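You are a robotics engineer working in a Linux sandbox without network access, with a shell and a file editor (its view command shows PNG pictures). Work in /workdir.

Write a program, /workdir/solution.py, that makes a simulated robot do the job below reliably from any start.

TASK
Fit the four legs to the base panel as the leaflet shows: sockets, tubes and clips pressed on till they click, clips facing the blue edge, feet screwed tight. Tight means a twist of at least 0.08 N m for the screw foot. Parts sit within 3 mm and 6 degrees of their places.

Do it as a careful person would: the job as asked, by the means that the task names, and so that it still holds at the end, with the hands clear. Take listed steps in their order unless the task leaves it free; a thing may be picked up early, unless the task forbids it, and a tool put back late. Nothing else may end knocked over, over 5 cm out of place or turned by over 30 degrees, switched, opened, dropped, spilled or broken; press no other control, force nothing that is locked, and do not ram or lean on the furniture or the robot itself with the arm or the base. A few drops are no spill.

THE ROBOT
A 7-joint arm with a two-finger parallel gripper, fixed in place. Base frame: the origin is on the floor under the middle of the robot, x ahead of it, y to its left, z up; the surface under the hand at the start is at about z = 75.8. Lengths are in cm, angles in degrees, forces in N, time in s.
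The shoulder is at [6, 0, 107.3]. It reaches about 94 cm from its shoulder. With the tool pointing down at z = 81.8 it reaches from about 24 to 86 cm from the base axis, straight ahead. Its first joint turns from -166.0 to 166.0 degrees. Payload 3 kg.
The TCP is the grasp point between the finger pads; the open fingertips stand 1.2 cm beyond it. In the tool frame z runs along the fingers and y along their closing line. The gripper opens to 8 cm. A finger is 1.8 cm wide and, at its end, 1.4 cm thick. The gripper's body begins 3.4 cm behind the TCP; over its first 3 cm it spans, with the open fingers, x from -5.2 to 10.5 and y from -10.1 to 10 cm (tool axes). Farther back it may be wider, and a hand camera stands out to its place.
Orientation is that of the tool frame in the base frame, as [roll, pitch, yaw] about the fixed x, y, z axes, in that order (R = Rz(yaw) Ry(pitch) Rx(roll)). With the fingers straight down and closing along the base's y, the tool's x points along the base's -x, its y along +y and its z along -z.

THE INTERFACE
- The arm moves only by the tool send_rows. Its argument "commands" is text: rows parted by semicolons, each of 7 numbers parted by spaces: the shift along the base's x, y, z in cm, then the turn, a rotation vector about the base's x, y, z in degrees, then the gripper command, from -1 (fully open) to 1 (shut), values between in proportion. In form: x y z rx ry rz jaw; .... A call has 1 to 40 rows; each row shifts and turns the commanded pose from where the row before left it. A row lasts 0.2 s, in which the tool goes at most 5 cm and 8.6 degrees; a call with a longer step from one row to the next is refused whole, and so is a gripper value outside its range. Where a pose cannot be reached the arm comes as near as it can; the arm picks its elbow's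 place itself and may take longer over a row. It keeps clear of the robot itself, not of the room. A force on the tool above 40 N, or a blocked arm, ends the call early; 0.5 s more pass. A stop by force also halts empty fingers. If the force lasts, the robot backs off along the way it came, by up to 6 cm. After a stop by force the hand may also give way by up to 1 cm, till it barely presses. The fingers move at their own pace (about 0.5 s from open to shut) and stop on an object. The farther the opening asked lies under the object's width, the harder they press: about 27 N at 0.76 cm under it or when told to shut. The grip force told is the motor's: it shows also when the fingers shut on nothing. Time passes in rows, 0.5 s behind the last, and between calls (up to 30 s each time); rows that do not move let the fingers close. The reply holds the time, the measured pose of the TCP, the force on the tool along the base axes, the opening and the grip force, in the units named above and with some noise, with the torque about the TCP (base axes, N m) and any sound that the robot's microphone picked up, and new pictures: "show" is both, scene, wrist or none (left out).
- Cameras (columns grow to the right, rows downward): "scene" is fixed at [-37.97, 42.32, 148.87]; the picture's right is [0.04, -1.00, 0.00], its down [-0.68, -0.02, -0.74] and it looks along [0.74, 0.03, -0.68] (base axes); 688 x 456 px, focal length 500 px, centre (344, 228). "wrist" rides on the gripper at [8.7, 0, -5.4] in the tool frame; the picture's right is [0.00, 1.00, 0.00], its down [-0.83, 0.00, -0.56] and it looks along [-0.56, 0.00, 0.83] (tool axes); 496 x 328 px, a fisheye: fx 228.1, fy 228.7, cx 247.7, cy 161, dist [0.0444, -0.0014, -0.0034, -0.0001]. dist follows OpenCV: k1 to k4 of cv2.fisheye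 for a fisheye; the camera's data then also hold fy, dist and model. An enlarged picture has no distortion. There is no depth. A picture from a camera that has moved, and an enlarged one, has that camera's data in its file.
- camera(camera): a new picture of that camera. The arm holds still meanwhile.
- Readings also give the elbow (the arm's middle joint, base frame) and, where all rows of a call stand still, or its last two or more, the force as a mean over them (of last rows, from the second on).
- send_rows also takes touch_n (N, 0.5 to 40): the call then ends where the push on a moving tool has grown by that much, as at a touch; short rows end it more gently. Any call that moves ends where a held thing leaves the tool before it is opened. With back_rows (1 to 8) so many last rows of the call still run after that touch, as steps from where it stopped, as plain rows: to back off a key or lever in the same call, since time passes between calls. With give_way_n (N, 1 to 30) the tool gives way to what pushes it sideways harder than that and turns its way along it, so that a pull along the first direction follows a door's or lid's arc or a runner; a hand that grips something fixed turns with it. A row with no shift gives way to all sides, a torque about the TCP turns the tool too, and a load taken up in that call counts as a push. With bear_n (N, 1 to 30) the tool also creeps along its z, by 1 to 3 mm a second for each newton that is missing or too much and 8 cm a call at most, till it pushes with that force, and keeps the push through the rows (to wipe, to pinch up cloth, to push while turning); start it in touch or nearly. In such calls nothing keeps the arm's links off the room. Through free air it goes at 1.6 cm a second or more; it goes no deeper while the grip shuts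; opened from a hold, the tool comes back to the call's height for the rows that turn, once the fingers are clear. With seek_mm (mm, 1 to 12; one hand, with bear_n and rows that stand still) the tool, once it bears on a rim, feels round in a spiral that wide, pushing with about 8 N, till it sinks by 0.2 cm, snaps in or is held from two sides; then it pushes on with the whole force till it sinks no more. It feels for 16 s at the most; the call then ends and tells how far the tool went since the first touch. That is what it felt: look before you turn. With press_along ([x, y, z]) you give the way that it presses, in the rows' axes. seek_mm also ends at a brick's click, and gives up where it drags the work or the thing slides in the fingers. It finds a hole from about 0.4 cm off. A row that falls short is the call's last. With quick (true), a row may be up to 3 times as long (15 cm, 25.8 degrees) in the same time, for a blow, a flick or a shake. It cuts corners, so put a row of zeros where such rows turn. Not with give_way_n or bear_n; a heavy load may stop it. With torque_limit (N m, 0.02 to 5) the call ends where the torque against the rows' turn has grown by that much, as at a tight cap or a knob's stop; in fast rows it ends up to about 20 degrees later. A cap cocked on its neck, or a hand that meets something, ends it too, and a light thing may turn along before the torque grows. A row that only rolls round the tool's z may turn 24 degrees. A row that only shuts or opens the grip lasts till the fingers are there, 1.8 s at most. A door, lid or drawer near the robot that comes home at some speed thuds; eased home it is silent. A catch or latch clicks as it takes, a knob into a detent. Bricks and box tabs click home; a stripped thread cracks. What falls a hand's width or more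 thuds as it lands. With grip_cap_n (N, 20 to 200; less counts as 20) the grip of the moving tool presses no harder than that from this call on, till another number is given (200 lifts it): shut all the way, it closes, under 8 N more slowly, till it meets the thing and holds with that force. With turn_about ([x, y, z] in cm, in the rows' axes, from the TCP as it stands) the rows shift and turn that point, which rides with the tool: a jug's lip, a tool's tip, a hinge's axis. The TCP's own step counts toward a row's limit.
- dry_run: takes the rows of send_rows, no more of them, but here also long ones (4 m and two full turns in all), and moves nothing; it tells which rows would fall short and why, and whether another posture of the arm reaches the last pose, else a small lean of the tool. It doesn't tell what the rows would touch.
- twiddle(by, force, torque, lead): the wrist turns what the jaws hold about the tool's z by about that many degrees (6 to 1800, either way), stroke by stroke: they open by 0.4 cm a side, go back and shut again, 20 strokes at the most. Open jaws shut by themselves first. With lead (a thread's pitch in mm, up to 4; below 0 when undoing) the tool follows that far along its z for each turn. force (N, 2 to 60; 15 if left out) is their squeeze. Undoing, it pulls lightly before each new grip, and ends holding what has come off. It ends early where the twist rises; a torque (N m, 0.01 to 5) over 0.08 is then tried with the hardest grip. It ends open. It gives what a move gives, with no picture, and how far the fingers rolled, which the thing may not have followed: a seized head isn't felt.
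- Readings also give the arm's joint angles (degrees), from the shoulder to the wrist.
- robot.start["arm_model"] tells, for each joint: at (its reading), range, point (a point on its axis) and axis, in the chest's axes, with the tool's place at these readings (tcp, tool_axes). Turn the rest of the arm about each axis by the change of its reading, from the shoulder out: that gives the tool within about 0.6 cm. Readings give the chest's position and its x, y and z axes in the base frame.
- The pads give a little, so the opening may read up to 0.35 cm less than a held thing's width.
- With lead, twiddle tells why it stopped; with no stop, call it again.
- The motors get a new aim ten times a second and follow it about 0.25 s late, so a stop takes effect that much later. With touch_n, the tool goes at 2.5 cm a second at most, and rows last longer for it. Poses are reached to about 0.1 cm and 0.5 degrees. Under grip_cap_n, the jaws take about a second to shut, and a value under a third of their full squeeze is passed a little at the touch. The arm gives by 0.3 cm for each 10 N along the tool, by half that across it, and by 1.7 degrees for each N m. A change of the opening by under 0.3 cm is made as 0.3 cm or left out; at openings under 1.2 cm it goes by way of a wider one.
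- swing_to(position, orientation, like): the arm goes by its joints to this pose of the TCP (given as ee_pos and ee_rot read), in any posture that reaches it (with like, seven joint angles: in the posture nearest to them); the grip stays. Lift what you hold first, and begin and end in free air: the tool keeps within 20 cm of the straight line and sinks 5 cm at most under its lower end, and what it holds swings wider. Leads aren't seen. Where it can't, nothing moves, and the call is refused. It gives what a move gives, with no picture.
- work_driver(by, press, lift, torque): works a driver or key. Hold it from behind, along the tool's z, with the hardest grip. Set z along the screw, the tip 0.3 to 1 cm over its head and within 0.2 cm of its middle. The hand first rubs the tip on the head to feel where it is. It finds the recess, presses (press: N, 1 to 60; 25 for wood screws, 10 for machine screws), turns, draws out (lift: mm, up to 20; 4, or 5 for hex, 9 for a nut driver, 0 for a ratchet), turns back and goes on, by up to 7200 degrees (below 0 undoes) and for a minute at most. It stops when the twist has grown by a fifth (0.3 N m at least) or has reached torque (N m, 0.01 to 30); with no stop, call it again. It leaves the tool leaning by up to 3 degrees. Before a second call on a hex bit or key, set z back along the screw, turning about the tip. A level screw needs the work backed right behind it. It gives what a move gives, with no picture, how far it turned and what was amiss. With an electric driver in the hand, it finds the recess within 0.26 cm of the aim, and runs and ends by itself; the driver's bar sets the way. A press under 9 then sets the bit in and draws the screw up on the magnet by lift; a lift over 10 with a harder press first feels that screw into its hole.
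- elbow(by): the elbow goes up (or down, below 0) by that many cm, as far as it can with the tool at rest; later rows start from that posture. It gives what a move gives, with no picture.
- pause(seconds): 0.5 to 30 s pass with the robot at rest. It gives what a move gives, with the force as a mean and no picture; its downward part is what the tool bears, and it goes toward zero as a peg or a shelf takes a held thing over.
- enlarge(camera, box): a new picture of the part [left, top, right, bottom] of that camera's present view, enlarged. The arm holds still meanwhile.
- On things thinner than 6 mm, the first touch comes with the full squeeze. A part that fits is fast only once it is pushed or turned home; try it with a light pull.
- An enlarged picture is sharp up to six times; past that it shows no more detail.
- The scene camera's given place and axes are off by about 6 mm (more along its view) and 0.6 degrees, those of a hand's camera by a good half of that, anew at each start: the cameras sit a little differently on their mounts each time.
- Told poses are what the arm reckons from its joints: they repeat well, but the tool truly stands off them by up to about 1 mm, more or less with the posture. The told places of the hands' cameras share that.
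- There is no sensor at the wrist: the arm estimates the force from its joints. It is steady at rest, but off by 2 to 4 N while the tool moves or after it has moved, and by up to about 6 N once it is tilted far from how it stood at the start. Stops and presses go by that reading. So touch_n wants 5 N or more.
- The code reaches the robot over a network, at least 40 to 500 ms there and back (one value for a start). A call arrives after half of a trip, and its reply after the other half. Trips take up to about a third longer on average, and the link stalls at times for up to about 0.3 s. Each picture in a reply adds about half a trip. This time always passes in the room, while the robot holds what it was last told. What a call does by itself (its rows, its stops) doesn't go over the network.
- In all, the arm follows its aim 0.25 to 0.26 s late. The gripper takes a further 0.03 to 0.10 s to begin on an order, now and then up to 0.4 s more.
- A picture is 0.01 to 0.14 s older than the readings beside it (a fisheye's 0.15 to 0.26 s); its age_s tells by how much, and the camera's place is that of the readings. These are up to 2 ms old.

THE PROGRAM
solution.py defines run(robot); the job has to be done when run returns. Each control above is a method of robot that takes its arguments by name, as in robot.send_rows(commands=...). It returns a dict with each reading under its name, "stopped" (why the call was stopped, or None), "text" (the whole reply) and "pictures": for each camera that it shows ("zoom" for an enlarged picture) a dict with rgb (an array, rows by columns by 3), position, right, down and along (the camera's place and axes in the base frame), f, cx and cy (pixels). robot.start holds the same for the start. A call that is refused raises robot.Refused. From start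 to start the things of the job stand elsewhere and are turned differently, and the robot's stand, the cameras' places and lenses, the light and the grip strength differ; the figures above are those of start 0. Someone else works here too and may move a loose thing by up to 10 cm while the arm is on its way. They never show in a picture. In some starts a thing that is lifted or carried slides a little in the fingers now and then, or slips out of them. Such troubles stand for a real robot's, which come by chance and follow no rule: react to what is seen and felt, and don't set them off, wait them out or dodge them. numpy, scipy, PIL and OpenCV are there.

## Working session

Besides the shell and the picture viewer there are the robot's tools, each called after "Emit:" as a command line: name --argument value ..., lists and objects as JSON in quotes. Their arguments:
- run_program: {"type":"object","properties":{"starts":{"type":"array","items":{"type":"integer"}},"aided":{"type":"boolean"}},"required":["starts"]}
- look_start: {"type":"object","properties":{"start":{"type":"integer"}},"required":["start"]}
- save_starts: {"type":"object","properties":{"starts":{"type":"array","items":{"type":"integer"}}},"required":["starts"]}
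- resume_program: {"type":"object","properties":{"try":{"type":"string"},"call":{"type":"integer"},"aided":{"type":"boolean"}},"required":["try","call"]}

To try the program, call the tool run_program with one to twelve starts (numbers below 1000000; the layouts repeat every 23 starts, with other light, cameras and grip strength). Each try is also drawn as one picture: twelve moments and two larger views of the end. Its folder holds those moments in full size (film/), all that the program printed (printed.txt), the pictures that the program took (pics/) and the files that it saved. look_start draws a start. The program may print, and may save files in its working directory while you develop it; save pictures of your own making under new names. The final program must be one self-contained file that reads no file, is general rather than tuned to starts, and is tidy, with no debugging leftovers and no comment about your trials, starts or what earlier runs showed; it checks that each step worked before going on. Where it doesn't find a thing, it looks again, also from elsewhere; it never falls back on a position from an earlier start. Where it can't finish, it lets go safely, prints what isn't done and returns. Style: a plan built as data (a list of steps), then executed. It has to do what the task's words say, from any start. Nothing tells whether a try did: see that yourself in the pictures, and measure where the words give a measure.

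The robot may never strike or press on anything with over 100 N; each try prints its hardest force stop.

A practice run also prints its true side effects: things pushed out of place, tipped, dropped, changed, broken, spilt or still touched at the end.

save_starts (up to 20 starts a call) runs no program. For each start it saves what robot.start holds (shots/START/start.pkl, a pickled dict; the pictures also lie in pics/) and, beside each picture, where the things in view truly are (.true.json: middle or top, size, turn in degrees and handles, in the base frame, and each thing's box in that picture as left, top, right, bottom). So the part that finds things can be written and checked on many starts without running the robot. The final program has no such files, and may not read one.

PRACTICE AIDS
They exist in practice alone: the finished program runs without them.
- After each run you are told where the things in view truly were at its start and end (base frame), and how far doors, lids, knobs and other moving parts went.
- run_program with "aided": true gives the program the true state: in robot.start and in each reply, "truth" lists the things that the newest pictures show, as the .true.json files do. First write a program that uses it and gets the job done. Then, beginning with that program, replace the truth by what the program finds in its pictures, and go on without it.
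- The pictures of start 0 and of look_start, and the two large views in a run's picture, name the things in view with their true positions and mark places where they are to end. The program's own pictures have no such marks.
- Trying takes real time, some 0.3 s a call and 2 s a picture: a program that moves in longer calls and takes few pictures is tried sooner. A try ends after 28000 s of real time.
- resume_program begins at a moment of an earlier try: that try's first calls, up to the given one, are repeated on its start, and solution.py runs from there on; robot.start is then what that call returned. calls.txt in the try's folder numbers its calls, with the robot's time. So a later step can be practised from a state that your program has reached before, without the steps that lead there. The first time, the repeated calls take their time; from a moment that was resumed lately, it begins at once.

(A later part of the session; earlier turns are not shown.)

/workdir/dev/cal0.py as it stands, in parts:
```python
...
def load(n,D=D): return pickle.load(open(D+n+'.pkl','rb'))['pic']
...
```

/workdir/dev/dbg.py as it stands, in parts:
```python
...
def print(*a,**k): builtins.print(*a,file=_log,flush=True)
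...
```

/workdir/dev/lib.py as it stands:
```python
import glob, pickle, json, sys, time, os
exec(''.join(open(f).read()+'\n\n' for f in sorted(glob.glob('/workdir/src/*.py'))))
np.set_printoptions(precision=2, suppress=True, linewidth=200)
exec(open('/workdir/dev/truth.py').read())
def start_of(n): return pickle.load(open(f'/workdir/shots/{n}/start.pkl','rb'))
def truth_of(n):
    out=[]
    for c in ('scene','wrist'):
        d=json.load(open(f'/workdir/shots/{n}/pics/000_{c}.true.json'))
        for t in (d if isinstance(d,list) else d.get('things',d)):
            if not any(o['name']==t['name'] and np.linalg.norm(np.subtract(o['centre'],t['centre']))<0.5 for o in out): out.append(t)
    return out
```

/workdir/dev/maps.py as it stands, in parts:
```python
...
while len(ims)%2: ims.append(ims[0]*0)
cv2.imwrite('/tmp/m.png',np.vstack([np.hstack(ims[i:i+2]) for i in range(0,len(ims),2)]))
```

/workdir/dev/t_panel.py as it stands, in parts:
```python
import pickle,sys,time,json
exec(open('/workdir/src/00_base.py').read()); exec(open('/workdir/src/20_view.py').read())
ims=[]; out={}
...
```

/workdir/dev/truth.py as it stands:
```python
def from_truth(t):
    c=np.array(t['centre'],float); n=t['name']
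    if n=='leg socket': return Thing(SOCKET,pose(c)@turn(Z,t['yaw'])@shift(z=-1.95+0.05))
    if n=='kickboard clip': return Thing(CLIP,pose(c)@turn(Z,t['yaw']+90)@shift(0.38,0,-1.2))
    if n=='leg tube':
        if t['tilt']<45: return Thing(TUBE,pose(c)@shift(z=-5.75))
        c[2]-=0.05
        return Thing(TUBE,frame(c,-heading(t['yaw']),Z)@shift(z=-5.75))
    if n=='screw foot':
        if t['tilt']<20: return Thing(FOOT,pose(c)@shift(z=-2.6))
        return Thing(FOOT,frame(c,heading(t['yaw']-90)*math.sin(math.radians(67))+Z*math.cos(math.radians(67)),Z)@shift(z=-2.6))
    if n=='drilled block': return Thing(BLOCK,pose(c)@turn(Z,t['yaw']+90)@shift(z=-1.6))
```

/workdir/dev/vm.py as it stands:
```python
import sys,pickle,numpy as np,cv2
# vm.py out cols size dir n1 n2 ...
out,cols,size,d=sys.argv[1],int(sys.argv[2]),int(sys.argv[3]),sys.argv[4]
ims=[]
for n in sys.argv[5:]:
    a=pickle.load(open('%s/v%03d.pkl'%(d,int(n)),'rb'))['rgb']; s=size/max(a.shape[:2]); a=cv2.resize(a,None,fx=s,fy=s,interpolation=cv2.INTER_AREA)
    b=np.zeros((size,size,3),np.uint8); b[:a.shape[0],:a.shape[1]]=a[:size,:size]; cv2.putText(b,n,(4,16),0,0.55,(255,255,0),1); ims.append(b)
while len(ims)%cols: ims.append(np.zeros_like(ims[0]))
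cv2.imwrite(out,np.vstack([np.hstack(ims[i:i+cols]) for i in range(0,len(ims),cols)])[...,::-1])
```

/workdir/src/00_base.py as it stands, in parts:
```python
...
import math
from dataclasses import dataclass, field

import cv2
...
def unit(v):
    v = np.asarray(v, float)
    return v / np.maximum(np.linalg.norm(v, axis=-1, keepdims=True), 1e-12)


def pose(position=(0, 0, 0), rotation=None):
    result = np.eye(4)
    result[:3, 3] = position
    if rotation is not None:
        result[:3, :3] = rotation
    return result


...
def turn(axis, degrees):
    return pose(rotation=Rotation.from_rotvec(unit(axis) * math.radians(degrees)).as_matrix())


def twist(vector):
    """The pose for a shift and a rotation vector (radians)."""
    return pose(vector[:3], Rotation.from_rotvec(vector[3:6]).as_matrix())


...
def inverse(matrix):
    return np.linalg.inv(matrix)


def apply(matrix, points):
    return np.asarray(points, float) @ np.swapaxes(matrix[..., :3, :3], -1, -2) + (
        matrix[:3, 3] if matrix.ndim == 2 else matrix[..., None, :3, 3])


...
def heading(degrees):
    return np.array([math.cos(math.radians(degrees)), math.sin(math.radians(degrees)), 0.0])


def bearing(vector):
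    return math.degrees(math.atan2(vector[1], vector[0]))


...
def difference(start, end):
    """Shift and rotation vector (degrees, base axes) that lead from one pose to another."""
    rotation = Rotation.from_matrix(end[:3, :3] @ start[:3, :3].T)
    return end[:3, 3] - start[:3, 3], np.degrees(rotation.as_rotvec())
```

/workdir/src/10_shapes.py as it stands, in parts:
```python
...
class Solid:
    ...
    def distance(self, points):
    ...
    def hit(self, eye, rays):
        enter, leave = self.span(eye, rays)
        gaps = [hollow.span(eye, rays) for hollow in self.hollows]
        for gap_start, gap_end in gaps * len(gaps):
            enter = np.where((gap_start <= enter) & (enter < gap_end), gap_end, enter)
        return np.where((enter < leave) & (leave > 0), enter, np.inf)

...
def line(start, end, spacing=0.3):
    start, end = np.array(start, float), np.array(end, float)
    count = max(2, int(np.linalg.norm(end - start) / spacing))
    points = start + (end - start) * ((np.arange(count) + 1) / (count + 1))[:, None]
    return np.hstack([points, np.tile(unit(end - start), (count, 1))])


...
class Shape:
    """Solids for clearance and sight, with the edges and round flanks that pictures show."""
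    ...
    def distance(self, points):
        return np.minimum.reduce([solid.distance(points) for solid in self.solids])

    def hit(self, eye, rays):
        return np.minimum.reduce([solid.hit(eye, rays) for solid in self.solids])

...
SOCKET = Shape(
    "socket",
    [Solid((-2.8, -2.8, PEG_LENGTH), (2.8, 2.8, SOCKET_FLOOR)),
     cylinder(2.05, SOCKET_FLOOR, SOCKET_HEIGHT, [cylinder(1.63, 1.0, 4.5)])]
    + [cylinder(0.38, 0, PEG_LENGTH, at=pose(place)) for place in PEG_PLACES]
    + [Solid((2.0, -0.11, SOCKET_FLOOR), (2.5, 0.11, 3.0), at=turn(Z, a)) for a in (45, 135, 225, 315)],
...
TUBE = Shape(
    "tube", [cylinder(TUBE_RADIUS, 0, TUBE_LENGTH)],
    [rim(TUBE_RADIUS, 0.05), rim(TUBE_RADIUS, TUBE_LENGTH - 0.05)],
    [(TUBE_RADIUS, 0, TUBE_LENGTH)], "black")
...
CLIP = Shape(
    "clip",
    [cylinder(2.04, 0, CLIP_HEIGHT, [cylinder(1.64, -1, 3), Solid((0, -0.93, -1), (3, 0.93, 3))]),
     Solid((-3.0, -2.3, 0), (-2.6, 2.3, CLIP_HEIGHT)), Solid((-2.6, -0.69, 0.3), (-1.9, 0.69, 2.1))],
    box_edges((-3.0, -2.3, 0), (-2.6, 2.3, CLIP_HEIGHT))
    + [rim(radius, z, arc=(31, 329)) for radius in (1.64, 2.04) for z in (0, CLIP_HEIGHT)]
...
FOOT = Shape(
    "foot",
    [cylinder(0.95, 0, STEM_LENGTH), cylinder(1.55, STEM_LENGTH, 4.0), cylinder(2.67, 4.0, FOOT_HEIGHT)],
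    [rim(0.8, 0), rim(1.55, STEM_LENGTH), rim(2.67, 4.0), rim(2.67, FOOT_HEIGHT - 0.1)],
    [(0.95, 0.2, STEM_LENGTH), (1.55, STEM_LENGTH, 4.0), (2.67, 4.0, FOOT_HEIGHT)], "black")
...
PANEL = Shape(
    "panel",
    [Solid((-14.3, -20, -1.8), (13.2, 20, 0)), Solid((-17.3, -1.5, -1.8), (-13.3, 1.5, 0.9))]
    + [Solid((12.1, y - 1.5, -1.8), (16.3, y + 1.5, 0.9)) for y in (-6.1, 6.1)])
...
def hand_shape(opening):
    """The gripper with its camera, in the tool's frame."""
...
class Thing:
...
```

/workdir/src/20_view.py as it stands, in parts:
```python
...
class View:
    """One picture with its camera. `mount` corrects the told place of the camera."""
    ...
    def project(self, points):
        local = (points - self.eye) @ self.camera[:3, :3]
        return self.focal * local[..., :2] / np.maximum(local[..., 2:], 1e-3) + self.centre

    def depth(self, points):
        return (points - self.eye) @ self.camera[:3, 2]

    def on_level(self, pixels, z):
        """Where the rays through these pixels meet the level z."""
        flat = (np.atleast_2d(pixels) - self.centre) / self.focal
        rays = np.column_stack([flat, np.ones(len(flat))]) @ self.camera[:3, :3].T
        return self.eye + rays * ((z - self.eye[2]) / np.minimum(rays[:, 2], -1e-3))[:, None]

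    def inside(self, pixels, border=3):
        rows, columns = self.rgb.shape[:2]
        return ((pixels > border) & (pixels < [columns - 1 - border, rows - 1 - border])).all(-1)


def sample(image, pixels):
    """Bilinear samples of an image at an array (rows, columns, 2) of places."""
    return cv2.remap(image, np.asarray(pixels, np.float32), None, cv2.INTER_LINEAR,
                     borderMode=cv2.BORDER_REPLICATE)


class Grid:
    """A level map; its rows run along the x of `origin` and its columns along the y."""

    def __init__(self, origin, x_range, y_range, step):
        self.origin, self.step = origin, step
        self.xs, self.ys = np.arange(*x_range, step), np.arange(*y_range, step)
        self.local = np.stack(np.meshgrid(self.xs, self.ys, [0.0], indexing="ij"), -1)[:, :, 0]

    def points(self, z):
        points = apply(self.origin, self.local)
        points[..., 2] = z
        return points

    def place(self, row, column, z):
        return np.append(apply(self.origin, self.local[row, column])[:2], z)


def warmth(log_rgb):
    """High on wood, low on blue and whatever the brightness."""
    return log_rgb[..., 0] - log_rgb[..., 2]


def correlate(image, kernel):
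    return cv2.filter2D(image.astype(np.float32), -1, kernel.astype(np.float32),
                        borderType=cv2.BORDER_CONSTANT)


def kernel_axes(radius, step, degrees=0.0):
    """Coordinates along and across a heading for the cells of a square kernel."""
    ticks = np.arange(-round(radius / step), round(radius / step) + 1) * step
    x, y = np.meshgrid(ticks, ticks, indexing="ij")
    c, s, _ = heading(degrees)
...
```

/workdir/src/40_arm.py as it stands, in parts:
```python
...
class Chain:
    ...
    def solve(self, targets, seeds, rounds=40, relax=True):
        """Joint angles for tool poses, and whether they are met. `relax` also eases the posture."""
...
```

```bash
cd /workdir
python3 - <<'EOF'
s=open('/workdir/src/20_view.py').read()
s=s.replace('''        return ((pixels > border) & (pixels < [columns - 1 - border, rows - 1 - border])).all(-1)
''','''        return ((pixels > border) & (pixels < [columns - 1 - border, rows - 1 - border])).all(-1)

    @cached_property
    def in_the_open(self):
        """A mask of the pixels that the hand does not hide."""
        rows, columns = self.rgb.shape[:2]
        if self.tool is None:
            return np.ones((rows, columns), np.uint8)
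        pixels = np.stack(np.meshgrid(np.arange(2, columns + 2, 4), np.arange(2, rows + 2, 4)), -1)
        rays = np.dstack([(pixels - self.centre) / self.focal, np.ones(pixels.shape[:2])]) @ self.camera[:3, :3].T
        hand = Thing(Shape("hand", hand_shape(self.opening).solids[:7]), self.tool)
        mask = np.isinf(hand.hit(self.eye, rays)).astype(np.uint8)
        margin = 2 * int(self.focal * 0.004 + 1) + 1
        return np.kron(cv2.erode(mask, np.ones((margin, margin))), np.ones((4, 4), np.uint8))[:rows, :columns]

    def shows(self, points):
        pixels = self.project(points)
        inside = self.inside(pixels) & (self.depth(points) > 1)
        columns, rows = np.moveaxis(np.where(inside[..., None], pixels, 0).astype(int), -1, 0)
        return inside & (self.in_the_open[rows, columns] > 0)

    @cached_property
    def gradient(self):
        """The slope of brightness or warmth at sharp edges; soft shadows are left out."""
        best = np.zeros(self.rgb.shape[:2] + (2,), np.float32)
        for image in (self.log_rgb[..., 0], 0.8 * cv2.GaussianBlur(warmth(self.log_rgb), (0, 0), 0.7)):
            fine = np.dstack([cv2.Scharr(image, -1, 1, 0), cv2.Scharr(image, -1, 0, 1)]) / 32
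            soft = cv2.GaussianBlur(fine, (0, 0), 3.0)
            share = ((fine - soft) * fine).sum(-1) / ((fine ** 2).sum(-1) + 1e-9)
            fine *= np.clip(1.8 * share, 0, 1)[..., None]
            best = np.where(((fine ** 2).sum(-1) > (best ** 2).sum(-1))[..., None], fine, best)
        return best

    @cached_property
    def faint(self):
        """The slope at which an edge counts by half."""
        return 0.006 + 4 * float(np.median(np.linalg.norm(self.gradient, axis=-1)))

    def strength(self, slope):
        return slope ** 2 / (slope ** 2 + self.faint ** 2)

    @cached_property
    def edge_maps(self):
        """Nearness to edges, for 16 directions from dark to light and then for 8 of either sense."""
        size = np.linalg.norm(self.gradient, axis=-1) + 1e-9
        strength = self.strength(size) * self.in_the_open
        maps = []
        for degrees in np.arange(16) * 22.5:
            along = np.maximum(self.gradient @ heading(degrees)[:2].astype(np.float32) / size, 0)
            edges = (255 * strength * np.clip(9 * along - 7.7, 0, 1)).astype(np.uint8)
            maps.append(cv2.GaussianBlur(cv2.dilate(edges, np.ones((2, 2))), (0, 0), 0.9))
        return np.array(maps + [np.maximum(maps[index], maps[index + 8]) for index in range(8)])
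''')
open('/workdir/src/20_view.py','w').write(s)
s=open('/workdir/src/00_base.py').read()
s=s.replace("from dataclasses import dataclass, field\n","from dataclasses import dataclass, field, replace\nfrom functools import cached_property, lru_cache\n")
open('/workdir/src/00_base.py','w').write(s)
EOF
cat > src/30_fit.py <<'EOF'
# ---------------------------------------------------------------- fitting shapes to pictures

def outline(shape, eye):
    """The edge points seen from `eye` (part's frame), their tangents, and which are its contour.

    At a contour point the cross product of sight line and tangent points off the part.
    """
    rows = [shape.edges]
    for radius, bottom, top in shape.flanks:
        if math.hypot(eye[0], eye[1]) > 1.02 * radius:
            aside = math.degrees(math.acos(radius / math.hypot(eye[0], eye[1])))
            for foot in radius * heading(bearing(eye) + aside), radius * heading(bearing(eye) - aside):
                if shape.distance(foot + (bottom + top) / 2 * Z) < 0.05:
                    rows.append(line(foot + bottom * Z, foot + top * Z))
    points, tangents = np.hsplit(np.vstack(rows), 2)
    normals = np.cross(unit(points - eye), tangents)
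    left, right = (shape.hit(eye, unit(points + side * unit(normals) - eye)) for side in (0.07, -0.07))
    seen = (np.maximum(left, right) > np.linalg.norm(points - eye, axis=1) - 0.25)
    seen &= (np.linalg.norm(normals, axis=1) > 0.3) & (np.isfinite(left) | np.isfinite(right))
    tangents = np.where(np.isinf(right)[:, None], -tangents, tangents)
    return points[seen], tangents[seen], (np.isinf(left) | np.isinf(right))[seen]


class Trace:
    """A thing's visible edge points in one view, with the picture's edges across each of them."""

    def __init__(self, thing, view, others, reach):
        points, tangents, contour = outline(thing.shape, apply(inverse(thing.pose), view.eye))
        points, tangents = apply(thing.pose, points), tangents @ thing.pose[:3, :3].T
        seen = view.shows(points) & ~hidden(points, view.eye, others)
        self.share = seen.sum() / max(len(seen), 1)
        self.points, tangents, self.contour = points[seen], tangents[seen], contour[seen]
        self.normals = unit(np.cross(self.points - view.eye, tangents))
        self.scale = view.focal / max(view.depth(thing.middle), 5)
        self.offsets = np.arange(-math.ceil(reach * self.scale) - 1, math.ceil(reach * self.scale) + 2) / self.scale
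        self.peaks = self.places = np.zeros((len(self.points), len(self.offsets) - 2))
        if not len(self.points):
            return
        pixels = view.project(self.points[:, None] + self.normals[:, None] * self.offsets[:, None])
        along = unit(view.project(self.points + 0.01 * tangents) - view.project(self.points))[:, None]
        across = along[..., ::-1] * [1, -1]
        across *= np.sign((across * (pixels[:, -1:] - pixels[:, :1])).sum(-1, keepdims=True))
        gradient = sum(sample(view.gradient, pixels + step * along) for step in (-1.2, 0, 1.2)) / 3
        slope = (gradient * across).sum(-1)
        signed = (self.contour & (thing.shape.shade == "black"))[:, None]
        slope = np.where(signed, np.maximum(slope, 0), np.abs(slope))
        before, here, after = slope[:, :-2], slope[:, 1:-1], slope[:, 2:]
        aligned = np.clip(5 * here / (np.linalg.norm(gradient, axis=-1)[:, 1:-1] + 1e-9) - 3.7, 0, 1)
        self.peaks = ((here >= before) & (here > after)) * view.strength(here) * aligned
        self.bold = np.sqrt(here / (here + 0.1))
        fraction = 0.5 * (before - after) / np.minimum(before - 2 * here + after, -1e-9)
        self.places = self.offsets[1:-1] + np.clip(fraction, -0.5, 0.5) / self.scale

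    def pull(self, shifts, spread):
        """Where the picture draws each point to, and how surely."""
        spread = max(spread, 0.8 / self.scale)
        votes = self.peaks * self.bold * np.exp(-0.5 * ((self.places - shifts[:, None]) / spread) ** 2)
        total = votes.sum(1) + 1e-9
        return (votes * self.places).sum(1) / total, total / (total + 0.12) / spread ** 2

    def support(self):
        slack = max(0.08, 1.2 / self.scale)
        return (self.peaks * np.exp(-0.5 * (self.places / slack) ** 4)).max(1)


def hidden(points, eye, things):
    """Which points lie behind one of the things."""
    distances = np.linalg.norm(points - eye, axis=1)
    rays, result = unit(points - eye), np.zeros(len(points), bool)
    for thing in things if len(points) else ():
        off_ray = np.linalg.norm(np.cross(thing.middle - eye, rays), axis=1)
        if off_ray.min() < np.linalg.norm(thing.shape.bounds.half):
            result |= thing.hit(eye, rays) < distances - 0.35
    return result


ON_LEVEL = (1.5, 1.5, 0.05, 0.4, 0.4, 30)


def fit(thing, views, others=(), freedom=ON_LEVEL, pivot=None, spreads=(0.3, 0.15, 0.08, 0.04)):
    """The thing moved so that its edges match the views, with its score.

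    `freedom` tells how far it is likely to shift and turn along the axes of `pivot`.
    """
    pivot = pose(thing.middle) if pivot is None else pivot
    back, start = inverse(pivot), thing.pose
    stiffness = np.diag(1 / np.append(freedom[:3], np.radians(freedom[3:])) ** 2)
    thing = replace(thing)
    for spread in spreads:
        traces = [Trace(thing, view, others, 2.5 * spread + 0.1) for view in views]
        traces = [trace for trace in traces if len(trace.points)]
        if not traces:
            break
        normals = np.vstack([trace.normals for trace in traces]) @ pivot[:3, :3]
        levers = apply(back, np.vstack([trace.points for trace in traces]))
        jacobian = np.hstack([normals, np.cross(levers, normals)])
        cuts = np.cumsum([len(trace.points) for trace in traces])[:-1]
        so_far = back @ thing.pose @ inverse(start) @ pivot
        so_far = np.append(so_far[:3, 3], Rotation.from_matrix(so_far[:3, :3]).as_rotvec())
        step = np.zeros(6)
        for _ in range(4):
            pulls = [trace.pull(shifts, spread) for trace, shifts in zip(traces, np.split(jacobian @ step, cuts))]
            wanted, weights = np.hstack(pulls)
            weighted = jacobian.T * weights * 0.2
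            step = np.linalg.solve(weighted @ jacobian + stiffness, weighted @ wanted - stiffness @ so_far)
        thing.pose = pivot @ twist(step) @ back @ thing.pose
    thing.score = match(thing, views, others)
    return thing


def match(thing, views, others=()):
    """The share of a thing's edges that the views show where they should be."""
    found, expected = 0.0, 12.0
    for view in views:
        trace = Trace(thing, view, others, 0.15)
        if len(trace.points):
            weights = np.where(trace.contour, 1.0, 0.15 if thing.shape.shade == "black" else 0.7)
            found, expected = found + weights @ trace.support(), expected + weights.sum()
    return found / expected
EOF
cat >> dev/lib.py <<'EOF'
def load_view(f,mount=None):
    d=pickle.load(open(f,'rb')); t=d['told']
    v=View(dict(rgb=d['rgb'],position=t[:3,3],right=t[:3,0],down=t[:3,1],along=t[:3,2],f=d['f'],cx=d['c'][0]+0.3,cy=d['c'][1]+0.3),d['mount'] if mount is None else mount,d['tool'],d['opening'])
    v.point=d['point']; v.name=f; return v
def survey_of(n,run='011'):
    d=f'/workdir/runs/{run}_start{n}'; cal=pickle.load(open(d+'/cal.pkl','rb'))
    return cal,[load_view(f,cal['mount']) for f in sorted(glob.glob(d+'/v*.pkl'))]
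def draw(view,things,others=(),k=1,gamma=0.7,mask=True,crop=None):
    im=(255*(view.rgb/255.)**gamma).astype(np.uint8); im=cv2.resize(im,None,fx=k,fy=k,interpolation=cv2.INTER_CUBIC)
    if mask:
        cs,_=cv2.findContours(view.in_the_open,cv2.RETR_LIST,cv2.CHAIN_APPROX_NONE); cv2.drawContours(im,[(c*k).astype(int) for c in cs],-1,(0,120,255),1)
    for t in things:
        tr=Trace(t,view,[o for o in others if o is not t],0.15)
        if len(tr.points):
            for p,s,c in zip((view.project(tr.points)+.5)*k-.5,tr.support(),tr.contour):
                cv2.circle(im,tuple(int(x) for x in np.round(p*8)),10,((0,255,0) if c else (0,255,255)) if s>0.4 else ((255,0,0) if c else (255,0,255)),-1,cv2.LINE_AA,3)
    if crop is not None:
        c=view.project(crop[0])*k; h=int(crop[1]*view.focal/view.depth(crop[0])*k); im=cv2.getRectSubPix(im,(2*h,2*h),(float(c[0]),float(c[1])))
    return im
def sheet(ims,cols,size,out='/tmp/m.png',labels=None):
    o=[]
    for i,a in enumerate(ims):
        s=size/max(a.shape[:2]); a=cv2.resize(a,None,fx=s,fy=s,interpolation=cv2.INTER_AREA if s<1 else cv2.INTER_LINEAR)
        b=np.zeros((size,size,3),np.uint8); a=a[:size,:size]; b[:a.shape[0],:a.shape[1]]=a
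        if labels: cv2.putText(b,str(labels[i]),(4,14),0,0.45,(255,255,0),1,cv2.LINE_AA)
        o.append(b)
    while len(o)%cols: o.append(o[0]*0)
    cv2.imwrite(out,np.vstack([np.hstack(o[i:i+cols]) for i in range(0,len(o),cols)])[...,::-1])
EOF
cat > /tmp/t.py <<'EOF'
exec(open('/workdir/dev/lib.py').read())
for n in (0,4,5,7,8,9,11,13,14,16):
    cal,views=survey_of(n); things=[from_truth(t) for t in truth_of(n)]; t0=time.time(); out=[]
    for t in things:
        vs=[v for v in views if v.shows(t.middle)]
        f=fit(t,vs,[o for o in things if o is not t]+[Thing(PANEL,cal['panel'])]); d,r=difference(t.pose,f.pose)
        out.append('%s%d %.2f %.2f/%.0f'%(t.shape.name[0],len(vs),f.score,np.linalg.norm(f.middle-t.middle),abs(r[2])))
    print(n,'%.3f'%views[5].faint,' | '.join(out),'%.1f'%(time.time()-t0))
    if n==0: sheet([draw(v,things,things,k=1) for v in views[4:10]],3,496)
EOF
python3 /tmp/t.py
```

```text
0 0.024 s5 0.61 0.03/0 | s3 0.51 0.09/1 | s4 0.60 0.08/1 | s4 0.53 0.07/1 | t3 0.79 0.12/0 | t4 0.03 0.47/10 | t1 0.75 0.12/0 | t2 0.70 0.06/0 | c5 0.68 0.22/0 | c3 0.70 0.20/1 | f3 0.75 0.06/0 | f2 0.75 0.08/0 | f2 0.67 0.05/13 | f5 0.54 0.09/1 | b5 0.81 0.05/0 1.4
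4 0.035 s5 0.63 0.06/0 | s4 0.61 0.06/1 | s5 0.64 0.13/0 | s6 0.68 0.05/0 | t2 0.75 0.03/1 | t5 0.71 0.06/0 | t3 0.89 0.08/0 | t3 0.87 0.08/0 | c3 0.74 0.21/0 | c3 0.76 0.27/0 | f3 0.83 0.09/0 | f2 0.83 0.05/0 | f5 0.69 0.07/0 | f5 0.80 0.05/0 | b4 0.85 0.08/0 1.5
5 0.033 s5 0.54 0.07/1 | s3 0.49 0.11/0 | s5 0.54 0.05/1 | s4 0.57 0.06/0 | t3 0.81 0.06/1 | t3 0.76 0.03/0 | t3 0.79 0.04/0 | t4 0.62 0.12/0 | c3 0.63 0.26/0 | c6 0.68 0.20/0 | f1 0.75 0.07/0 | f4 0.67 0.14/0 | f5 0.70 0.08/2 | f1 0.75 0.07/0 | b4 0.81 0.09/0 1.5
7 0.021 s4 0.60 0.08/1 | s5 0.55 0.13/0 | s4 0.55 0.10/0 | s2 0.55 0.21/0 | t6 0.60 0.12/0 | t5 0.03 0.16/7 | t6 0.69 0.12/0 | t4 0.77 0.12/0 | c1 0.75 0.10/0 | c3 0.75 0.29/1 | f6 0.74 0.08/0 | f2 0.68 0.07/0 | f5 0.60 0.11/0 | f3 0.73 0.12/0 | b4 0.85 0.11/0 1.5
8 0.023 s6 0.59 0.09/0 | s4 0.67 0.09/1 | s2 0.58 0.08/0 | s3 0.59 0.12/0 | t2 0.69 0.08/0 | t3 0.66 0.10/0 | t3 0.84 0.06/0 | t3 0.72 0.12/0 | c2 0.74 0.36/1 | c4 0.72 0.26/0 | f3 0.68 0.11/0 | f2 0.80 0.07/0 | f4 0.80 0.15/0 | f2 0.76 0.10/0 | b4 0.82 0.09/0 1.4
9 0.044 s4 0.52 0.03/0 | s4 0.51 0.07/0 | s6 0.44 0.11/0 | s2 0.47 0.26/0 | t2 0.77 0.11/0 | t2 0.00 0.13/5 | t1 0.79 0.19/0 | t3 0.69 0.14/0 | c2 0.77 0.14/0 | c2 0.70 0.22/1 | f3 0.65 0.21/4 | f4 0.65 0.08/0 | f3 0.44 0.25/0 | f2 0.81 0.21/0 | b4 0.67 0.12/0 1.2
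11 0.043 s2 0.56 0.21/2 | s3 0.60 0.05/0 | s4 0.55 0.06/0 | s3 0.51 0.20/0 | t2 0.83 0.07/0 | t2 0.80 0.07/0 | t3 0.86 0.09/0 | t3 0.67 0.09/1 | c4 0.74 0.23/0 | c4 0.73 0.30/0 | f3 0.86 0.05/0 | f1 0.83 0.03/0 | f2 0.84 0.04/0 | f2 0.83 0.07/0 | b4 0.73 0.04/0 1.2
13 0.022 s4 0.73 0.10/1 | s2 0.70 0.06/0 | s4 0.73 0.09/0 | s6 0.70 0.10/1 | t3 0.86 0.07/0 | t2 0.86 0.08/0 | t5 0.88 0.12/0 | t3 0.85 0.06/0 | c6 0.76 0.18/1 | c3 0.79 0.23/0 | f4 0.65 0.06/1 | f3 0.86 0.08/0 | f2 0.84 0.08/0 | f3 0.85 0.05/0 | b3 0.81 0.10/0 1.4
14 0.021 s5 0.68 0.06/0 | s3 0.64 0.09/0 | s6 0.67 0.06/1 | s2 0.60 0.28/0 | t3 0.81 0.10/0 | t5 0.77 0.13/0 | t3 0.81 0.13/0 | t2 0.85 0.12/0 | c5 0.77 0.32/0 | c4 0.82 0.20/0 | f2 0.86 0.11/0 | f2 0.82 0.12/0 | f3 0.84 0.03/0 | f1 0.80 0.09/0 | b4 0.87 0.08/0 1.3
16 0.041 s4 0.66 0.04/0 | s5 0.55 0.07/0 | s2 0.61 0.07/0 | s4 0.60 0.05/0 | t3 0.84 0.15/0 | t3 0.85 0.07/0 | t2 0.90 0.11/0 | t4 0.83 0.06/0 | c4 0.73 0.24/0 | c2 0.78 0.28/1 | f4 0.82 0.05/0 | f4 0.83 0.10/0 | f1 0.85 0.03/0 | f1 0.83 0.05/0 | b4 0.78 0.05/0 1.3
```

View /tmp/m.png

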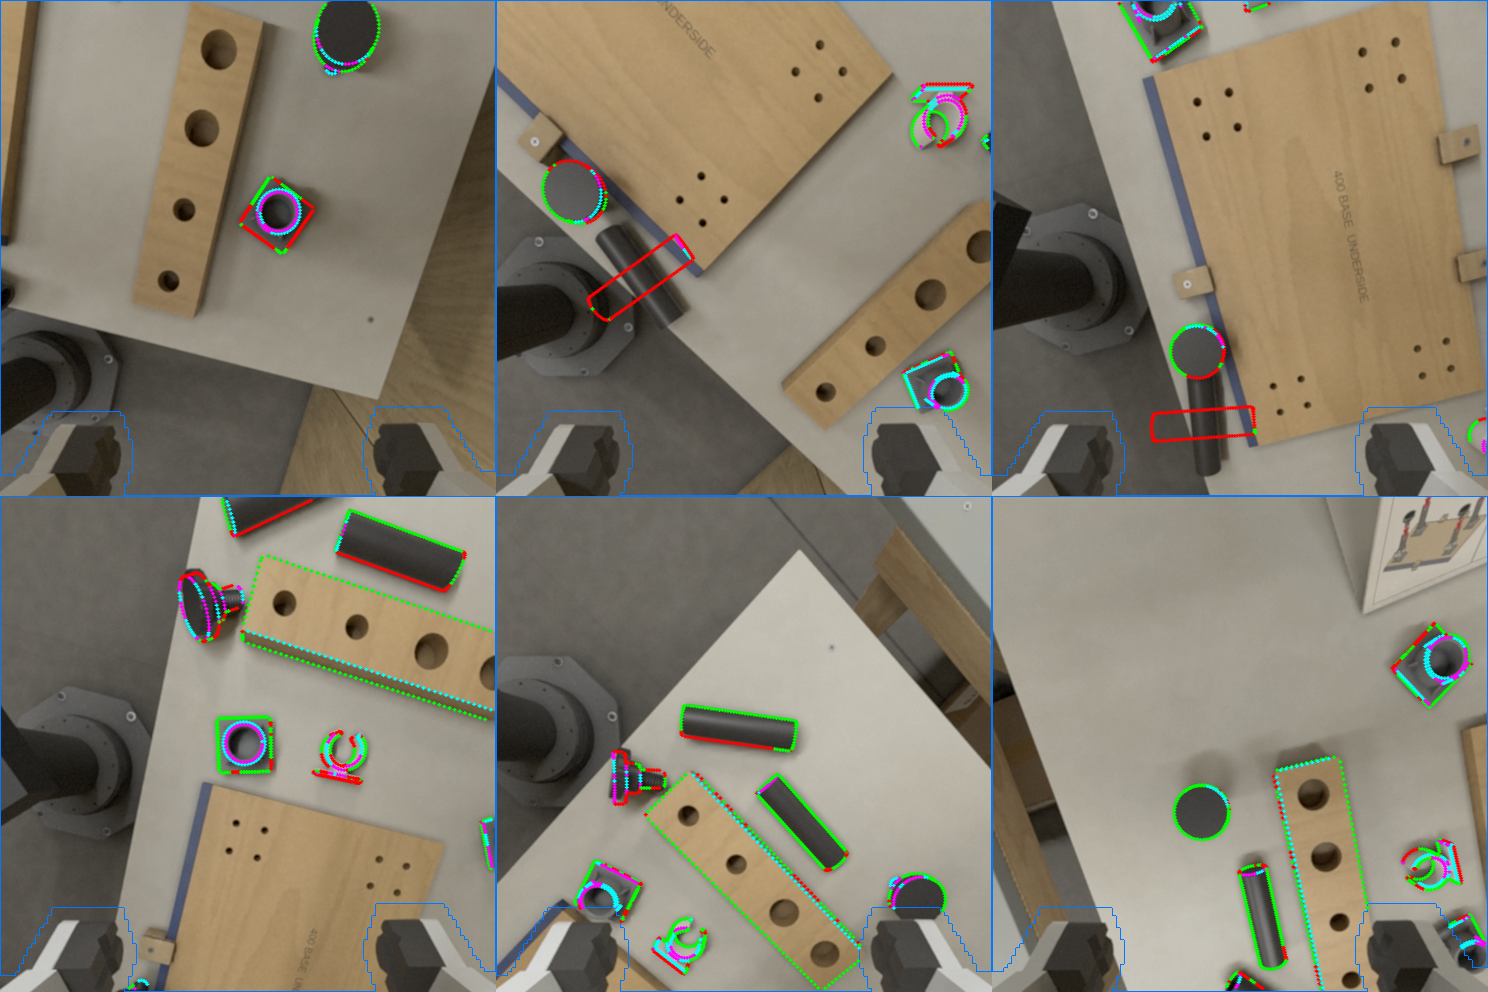

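```bash
cd /workdir && cat > dev/t_dims.py <<'EOF'
exec(open('/workdir/dev/lib.py').read())
cal=pickle.load(open('/workdir/runs/011_start0/cal.pkl','rb'))
def lv(n):
    d=pickle.load(open(f'/workdir/runs/005_start0/{n}.pkl','rb')); return View(d['pic'],cal['mount'],pose(d['p'],d['R']),d['w'])
things=[from_truth(t) for t in truth_of(0)]; ims=[]
for shape,names in ((SOCKET,'sock_top sock_low sock_low2'),(CLIP,'clip_top clip_s'),(FOOT,'foot_lie foot_lie2'),(FOOT,'foot_up'),(TUBE,'tube_top')):
    vs=[lv(n) for n in names.split()]
    t=min([t for t in things if t.shape is shape],key=lambda t:np.linalg.norm(vs[0].project(t.middle)-248))
    f=fit(t,vs,[],(1,1,0.3,3,3,20) if len(vs)>1 else ON_LEVEL); print(names,f.score,f.pose[:3,3],f.pose[:3,2],f.middle-t.middle,[v.faint for v in vs])
    # residual per edge group
    rows={}
    for v in vs:
        tr=Trace(f,v,[],0.2); w,c=tr.pull(np.zeros(len(tr.points)),0.07); c=c*0.07**2
        L=apply(inverse(f.pose),tr.points); N=tr.normals@f.pose[:3,:3]
        for p,n,d,k in zip(L,N,w,c):
            r=np.hypot(p[0],p[1])
            if k>0.5:
                rr=[a for a in (0.8,0.95,1.55,1.64,1.8,2.04,2.05,2.67,2.6,2.62,2.63,2.7,1.02,1.5,0.85,1.75,1.65,1.7) if abs(a-r)<1e-3]
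                if rr:
                    onrim=np.any(np.abs(shape.edges[:,2]-p[2])<1e-6)
                    key=('r',rr[0],round(p[2],2) if onrim else 'flank'); rows.setdefault(key,[]).append([n[:2]@p[:2]/r,n[2],d])
                else:
                    ax=0 if np.isclose(np.abs(shape.edges[:,0]),abs(p[0]),atol=1e-6).sum()>14 else 1
                    key=('xy'[ax],round(abs(p[ax]),2),round(p[2],2)); rows.setdefault(key,[]).append([n[ax]*np.sign(p[ax]),n[2],d])
        ims.append(draw(v,[f],mask=False))
    for k,r in sorted(rows.items(),key=str):
        r=np.array(r)
        if len(r)>5:
            s=np.linalg.solve(r[:,:2].T@r[:,:2]+0.1*np.eye(2),r[:,:2].T@r[:,2]); print('   ',k,len(r),'d out,dz',s,'rms %.3f'%np.std(r[:,2]-r[:,:2]@s))
sheet(ims,3,496)
EOF
python3 dev/t_dims.py
```

```text
sock_top sock_low sock_low2 0.7746774863068615 [24.09 45.18 74.01] [0. 0. 1.] [ 0.   -0.01  0.01] [0.018506566010415552, 0.02675839415192604, 0.02436271211504936]
    ('r', 1.8, np.float64(3.9)) 102 d out,dz [-0.    0.03] rms 0.024
    ('r', 2.05, 'flank') 32 d out,dz [-0.01  0.  ] rms 0.009
    ('r', 2.05, np.float64(3.9)) 123 d out,dz [-0.01 -0.02] rms 0.015
    ('x', np.float64(2.8), np.float64(1.1)) 72 d out,dz [-0.01  0.08] rms 0.018
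    ('x', np.float64(2.8), np.float64(1.5)) 74 d out,dz [-0.03 -0.02] rms 0.021
    ('y', np.float64(2.8), np.float64(1.1)) 36 d out,dz [-0.02  0.11] rms 0.013
    ('y', np.float64(2.8), np.float64(1.5)) 94 d out,dz [-0.02 -0.07] rms 0.016
clip_top clip_s 0.7829158647452688 [29.73 54.05 73.96] [ 0.01 -0.01  1.  ] [-0.18  0.09 -0.05] [0.016448268614709376, 0.018273901142179964]
    ('r', 1.64, np.float64(-0.0)) 32 d out,dz [0.01 0.06] rms 0.011
    ('r', 1.64, np.float64(2.4)) 56 d out,dz [ 0.   -0.02] rms 0.016
    ('r', 2.04, np.float64(0.0)) 7 d out,dz [-0.   -0.02] rms 0.016
    ('r', 2.04, np.float64(2.4)) 70 d out,dz [0.   0.01] rms 0.014
    ('x', np.float64(2.6), np.float64(0.0)) 9 d out,dz [0.04 0.  ] rms 0.005
    ('x', np.float64(2.6), np.float64(2.4)) 28 d out,dz [ 0.   -0.06] rms 0.018
    ('x', np.float64(3.0), np.float64(-0.0)) 14 d out,dz [-0.04  0.02] rms 0.010
    ('x', np.float64(3.0), np.float64(2.4)) 29 d out,dz [-0.02  0.  ] rms 0.014
    ('y', np.float64(2.3), np.float64(2.4)) 6 d out,dz [-0.01 -0.05] rms 0.014
foot_lie foot_lie2 0.7588002941089963 [11.87 51.97 75.  ] [-0.26 -0.89  0.38] [-0.02 -0.04  0.08] [0.018819507159292696, 0.03178013762831688]
    ('r', 0.8, np.float64(-0.0)) 8 d out,dz [0.02 0.02] rms 0.017
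    ('r', 0.95, 'flank') 14 d out,dz [ 0.05 -0.  ] rms 0.015
    ('r', 1.55, np.float64(2.6)) 18 d out,dz [0.03 0.05] rms 0.026
    ('r', 2.67, 'flank') 16 d out,dz [-0.01  0.  ] rms 0.017
    ('r', 2.67, np.float64(4.0)) 52 d out,dz [-0.03 -0.03] rms 0.029
    ('r', 2.67, np.float64(5.1)) 100 d out,dz [-0.03 -0.01] rms 0.032
foot_up 0.7259990976376728 [23.83 78.92 73.97] [0. 0. 1.] [ 0.03  0.12 -0.03] [0.02042369632422924]
    ('r', 0.8, np.float64(0.0)) 6 d out,dz [0.05 0.05] rms 0.013
    ('r', 0.95, 'flank') 10 d out,dz [ 0.07 -0.  ] rms 0.013
    ('r', 1.55, np.float64(2.6)) 11 d out,dz [0.01 0.03] rms 0.015
    ('r', 2.67, 'flank') 8 d out,dz [-0.  0.] rms 0.013
    ('r', 2.67, np.float64(4.0)) 27 d out,dz [-0.02  0.01] rms 0.028
    ('r', 2.67, np.float64(5.1)) 55 d out,dz [-0.02 -0.01] rms 0.023
tube_top 0.8554863126760742 [ 6.88 66.04 75.51] [-0.14 -0.99 -0.  ] [-0.04  0.05 -0.04] [0.01716686128079891]
    ('r', 1.55, 'flank') 76 d out,dz [-0.02 -0.  ] rms 0.004
    ('r', 1.55, np.float64(0.05)) 16 d out,dz [-0.    0.01] rms 0.009
    ('r', 1.55, np.float64(11.45)) 15 d out,dz [-0.06  0.01] rms 0.035
```

View /tmp/m.png

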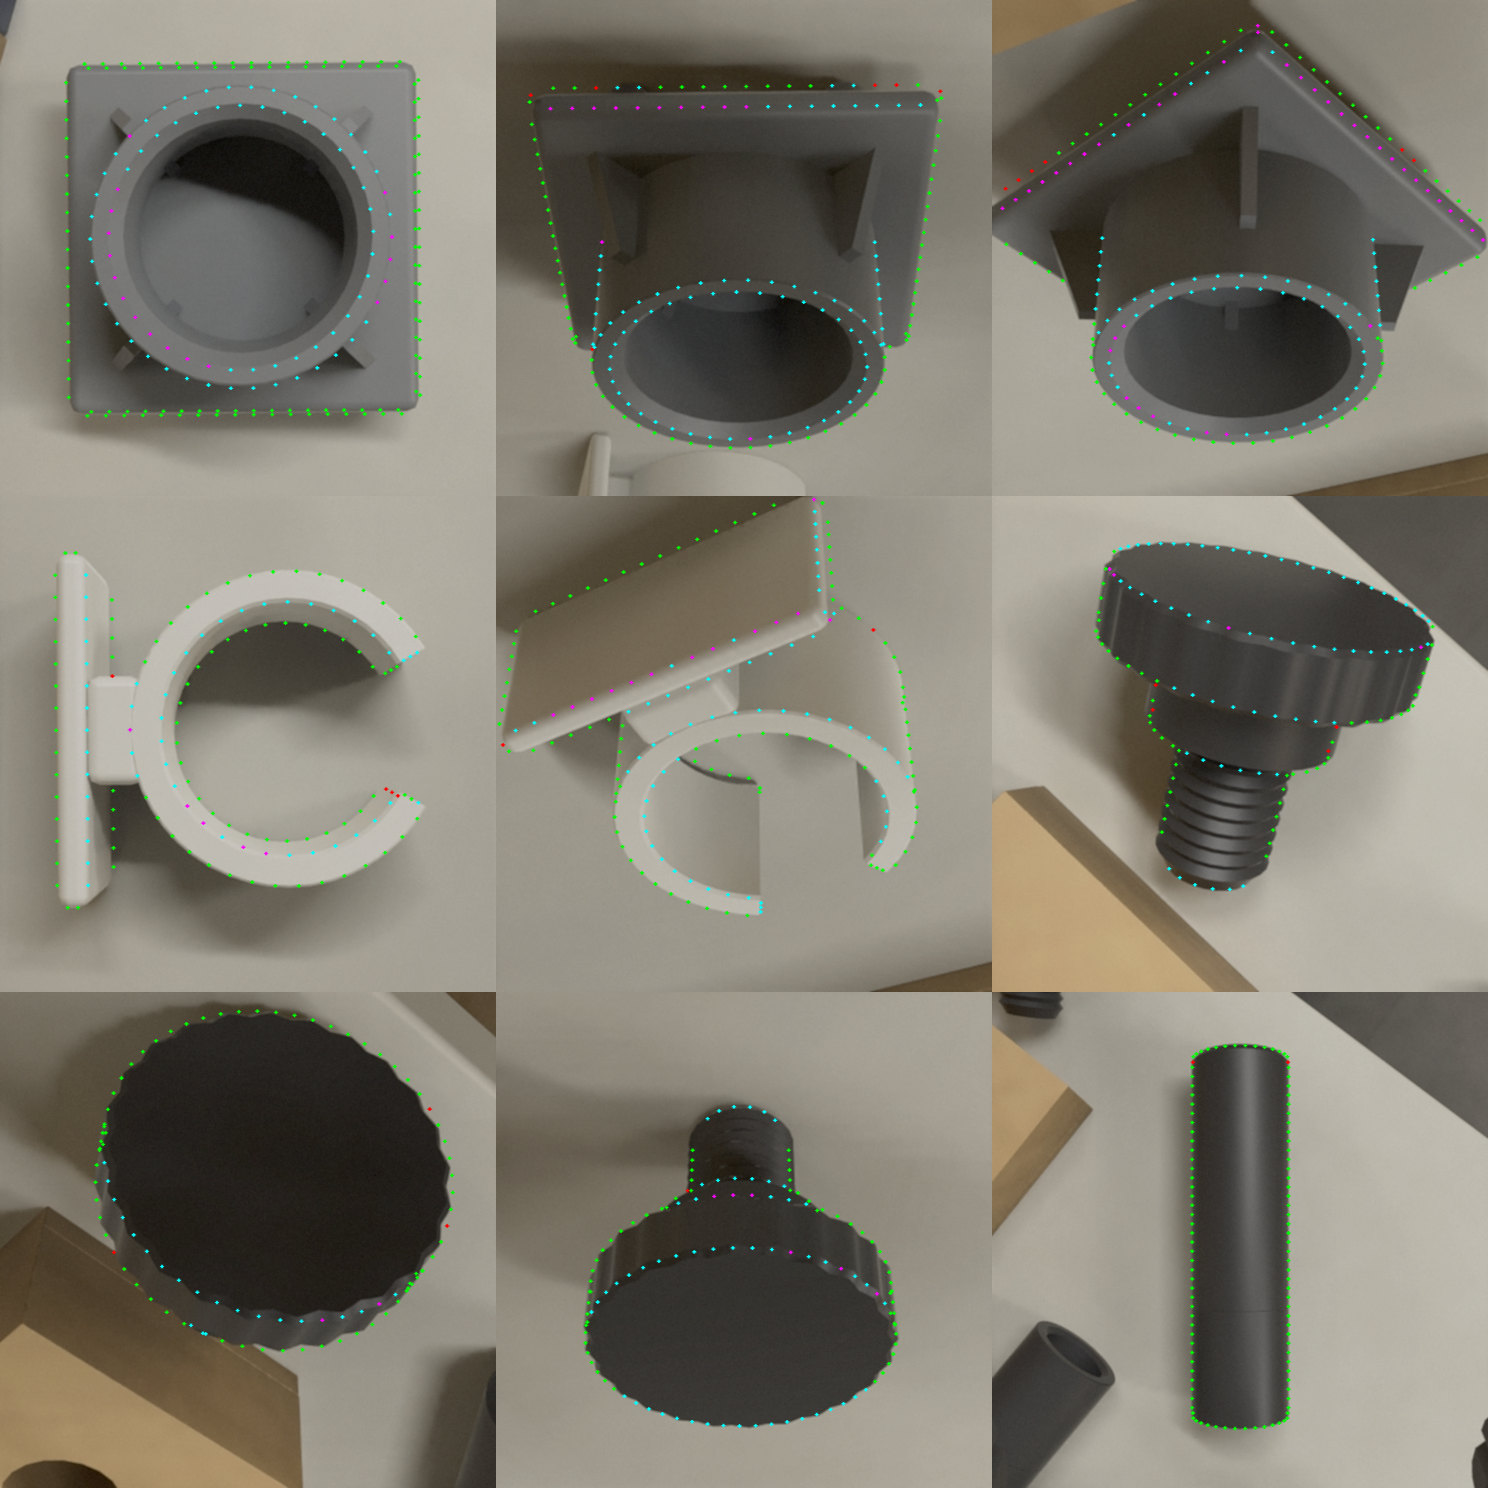

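```bash
cd /workdir && cat > /tmp/t.py <<'EOF'
exec(open('/workdir/dev/lib.py').read())
from PIL import Image
j=json.load(open('/workdir/runs/002_start0/pics/001_zoom.json')); j['rgb']=np.array(Image.open('/workdir/runs/002_start0/z0.png')); print({k:v for k,v in j.items() if k!='rgb'})
v=View(j)
px=np.array([[281,443],[559,279],[459,29],[130,156]],float)
def corners(p):
    T=pose((p[0],p[1],74))@turn(Z,p[2])@turn(Y,p[3]); return T,apply(T,[[0,p[4]/2,0],[0,-p[4]/2,0],[0,-p[4]/2,p[5]],[0,p[4]/2,p[5]]])
s=least_squares(lambda p:(v.project(corners(p)[1])-px).ravel(),[66,58,45,30,40,30]); print(s.x,s.fun)
T=corners(s.x)[0]; print('rear corner',apply(inverse(pose(T[:3,3])@turn(Z,s.x[2])),v.on_level([[170,371]],74)))
ys,zs=np.meshgrid(np.arange(23,-23,-0.06),np.arange(33,-2,-0.06))
im=sample(v.rgb,v.project(apply(T,np.dstack([0*ys,ys,zs]))))
ims=[im]
for n,i in ((0,11),(13,11),(7,11),(4,11),(9,11)):
    cal,views=survey_of(n); ims.append(views[i].rgb)
sheet(ims,3,500)
EOF
python3 /tmp/t.py
```

```text
{'position': [-37.97, 42.32, 148.87], 'right': [0.0366, -0.9993, 0.0], 'down': [-0.6755, -0.0247, -0.737], 'along': [0.7365, 0.027, -0.6759], 'f': 1139.9, 'cx': 569.7, 'cy': 497.0, 'age_s': 0.069}
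[66.87 61.58 50.17 30.05 42.42 30.53] [-0.52  0.5   0.37 -0.41 -0.44  0.25  0.55 -0.35]
rear corner [[19.16 21.64  0.  ]]
```

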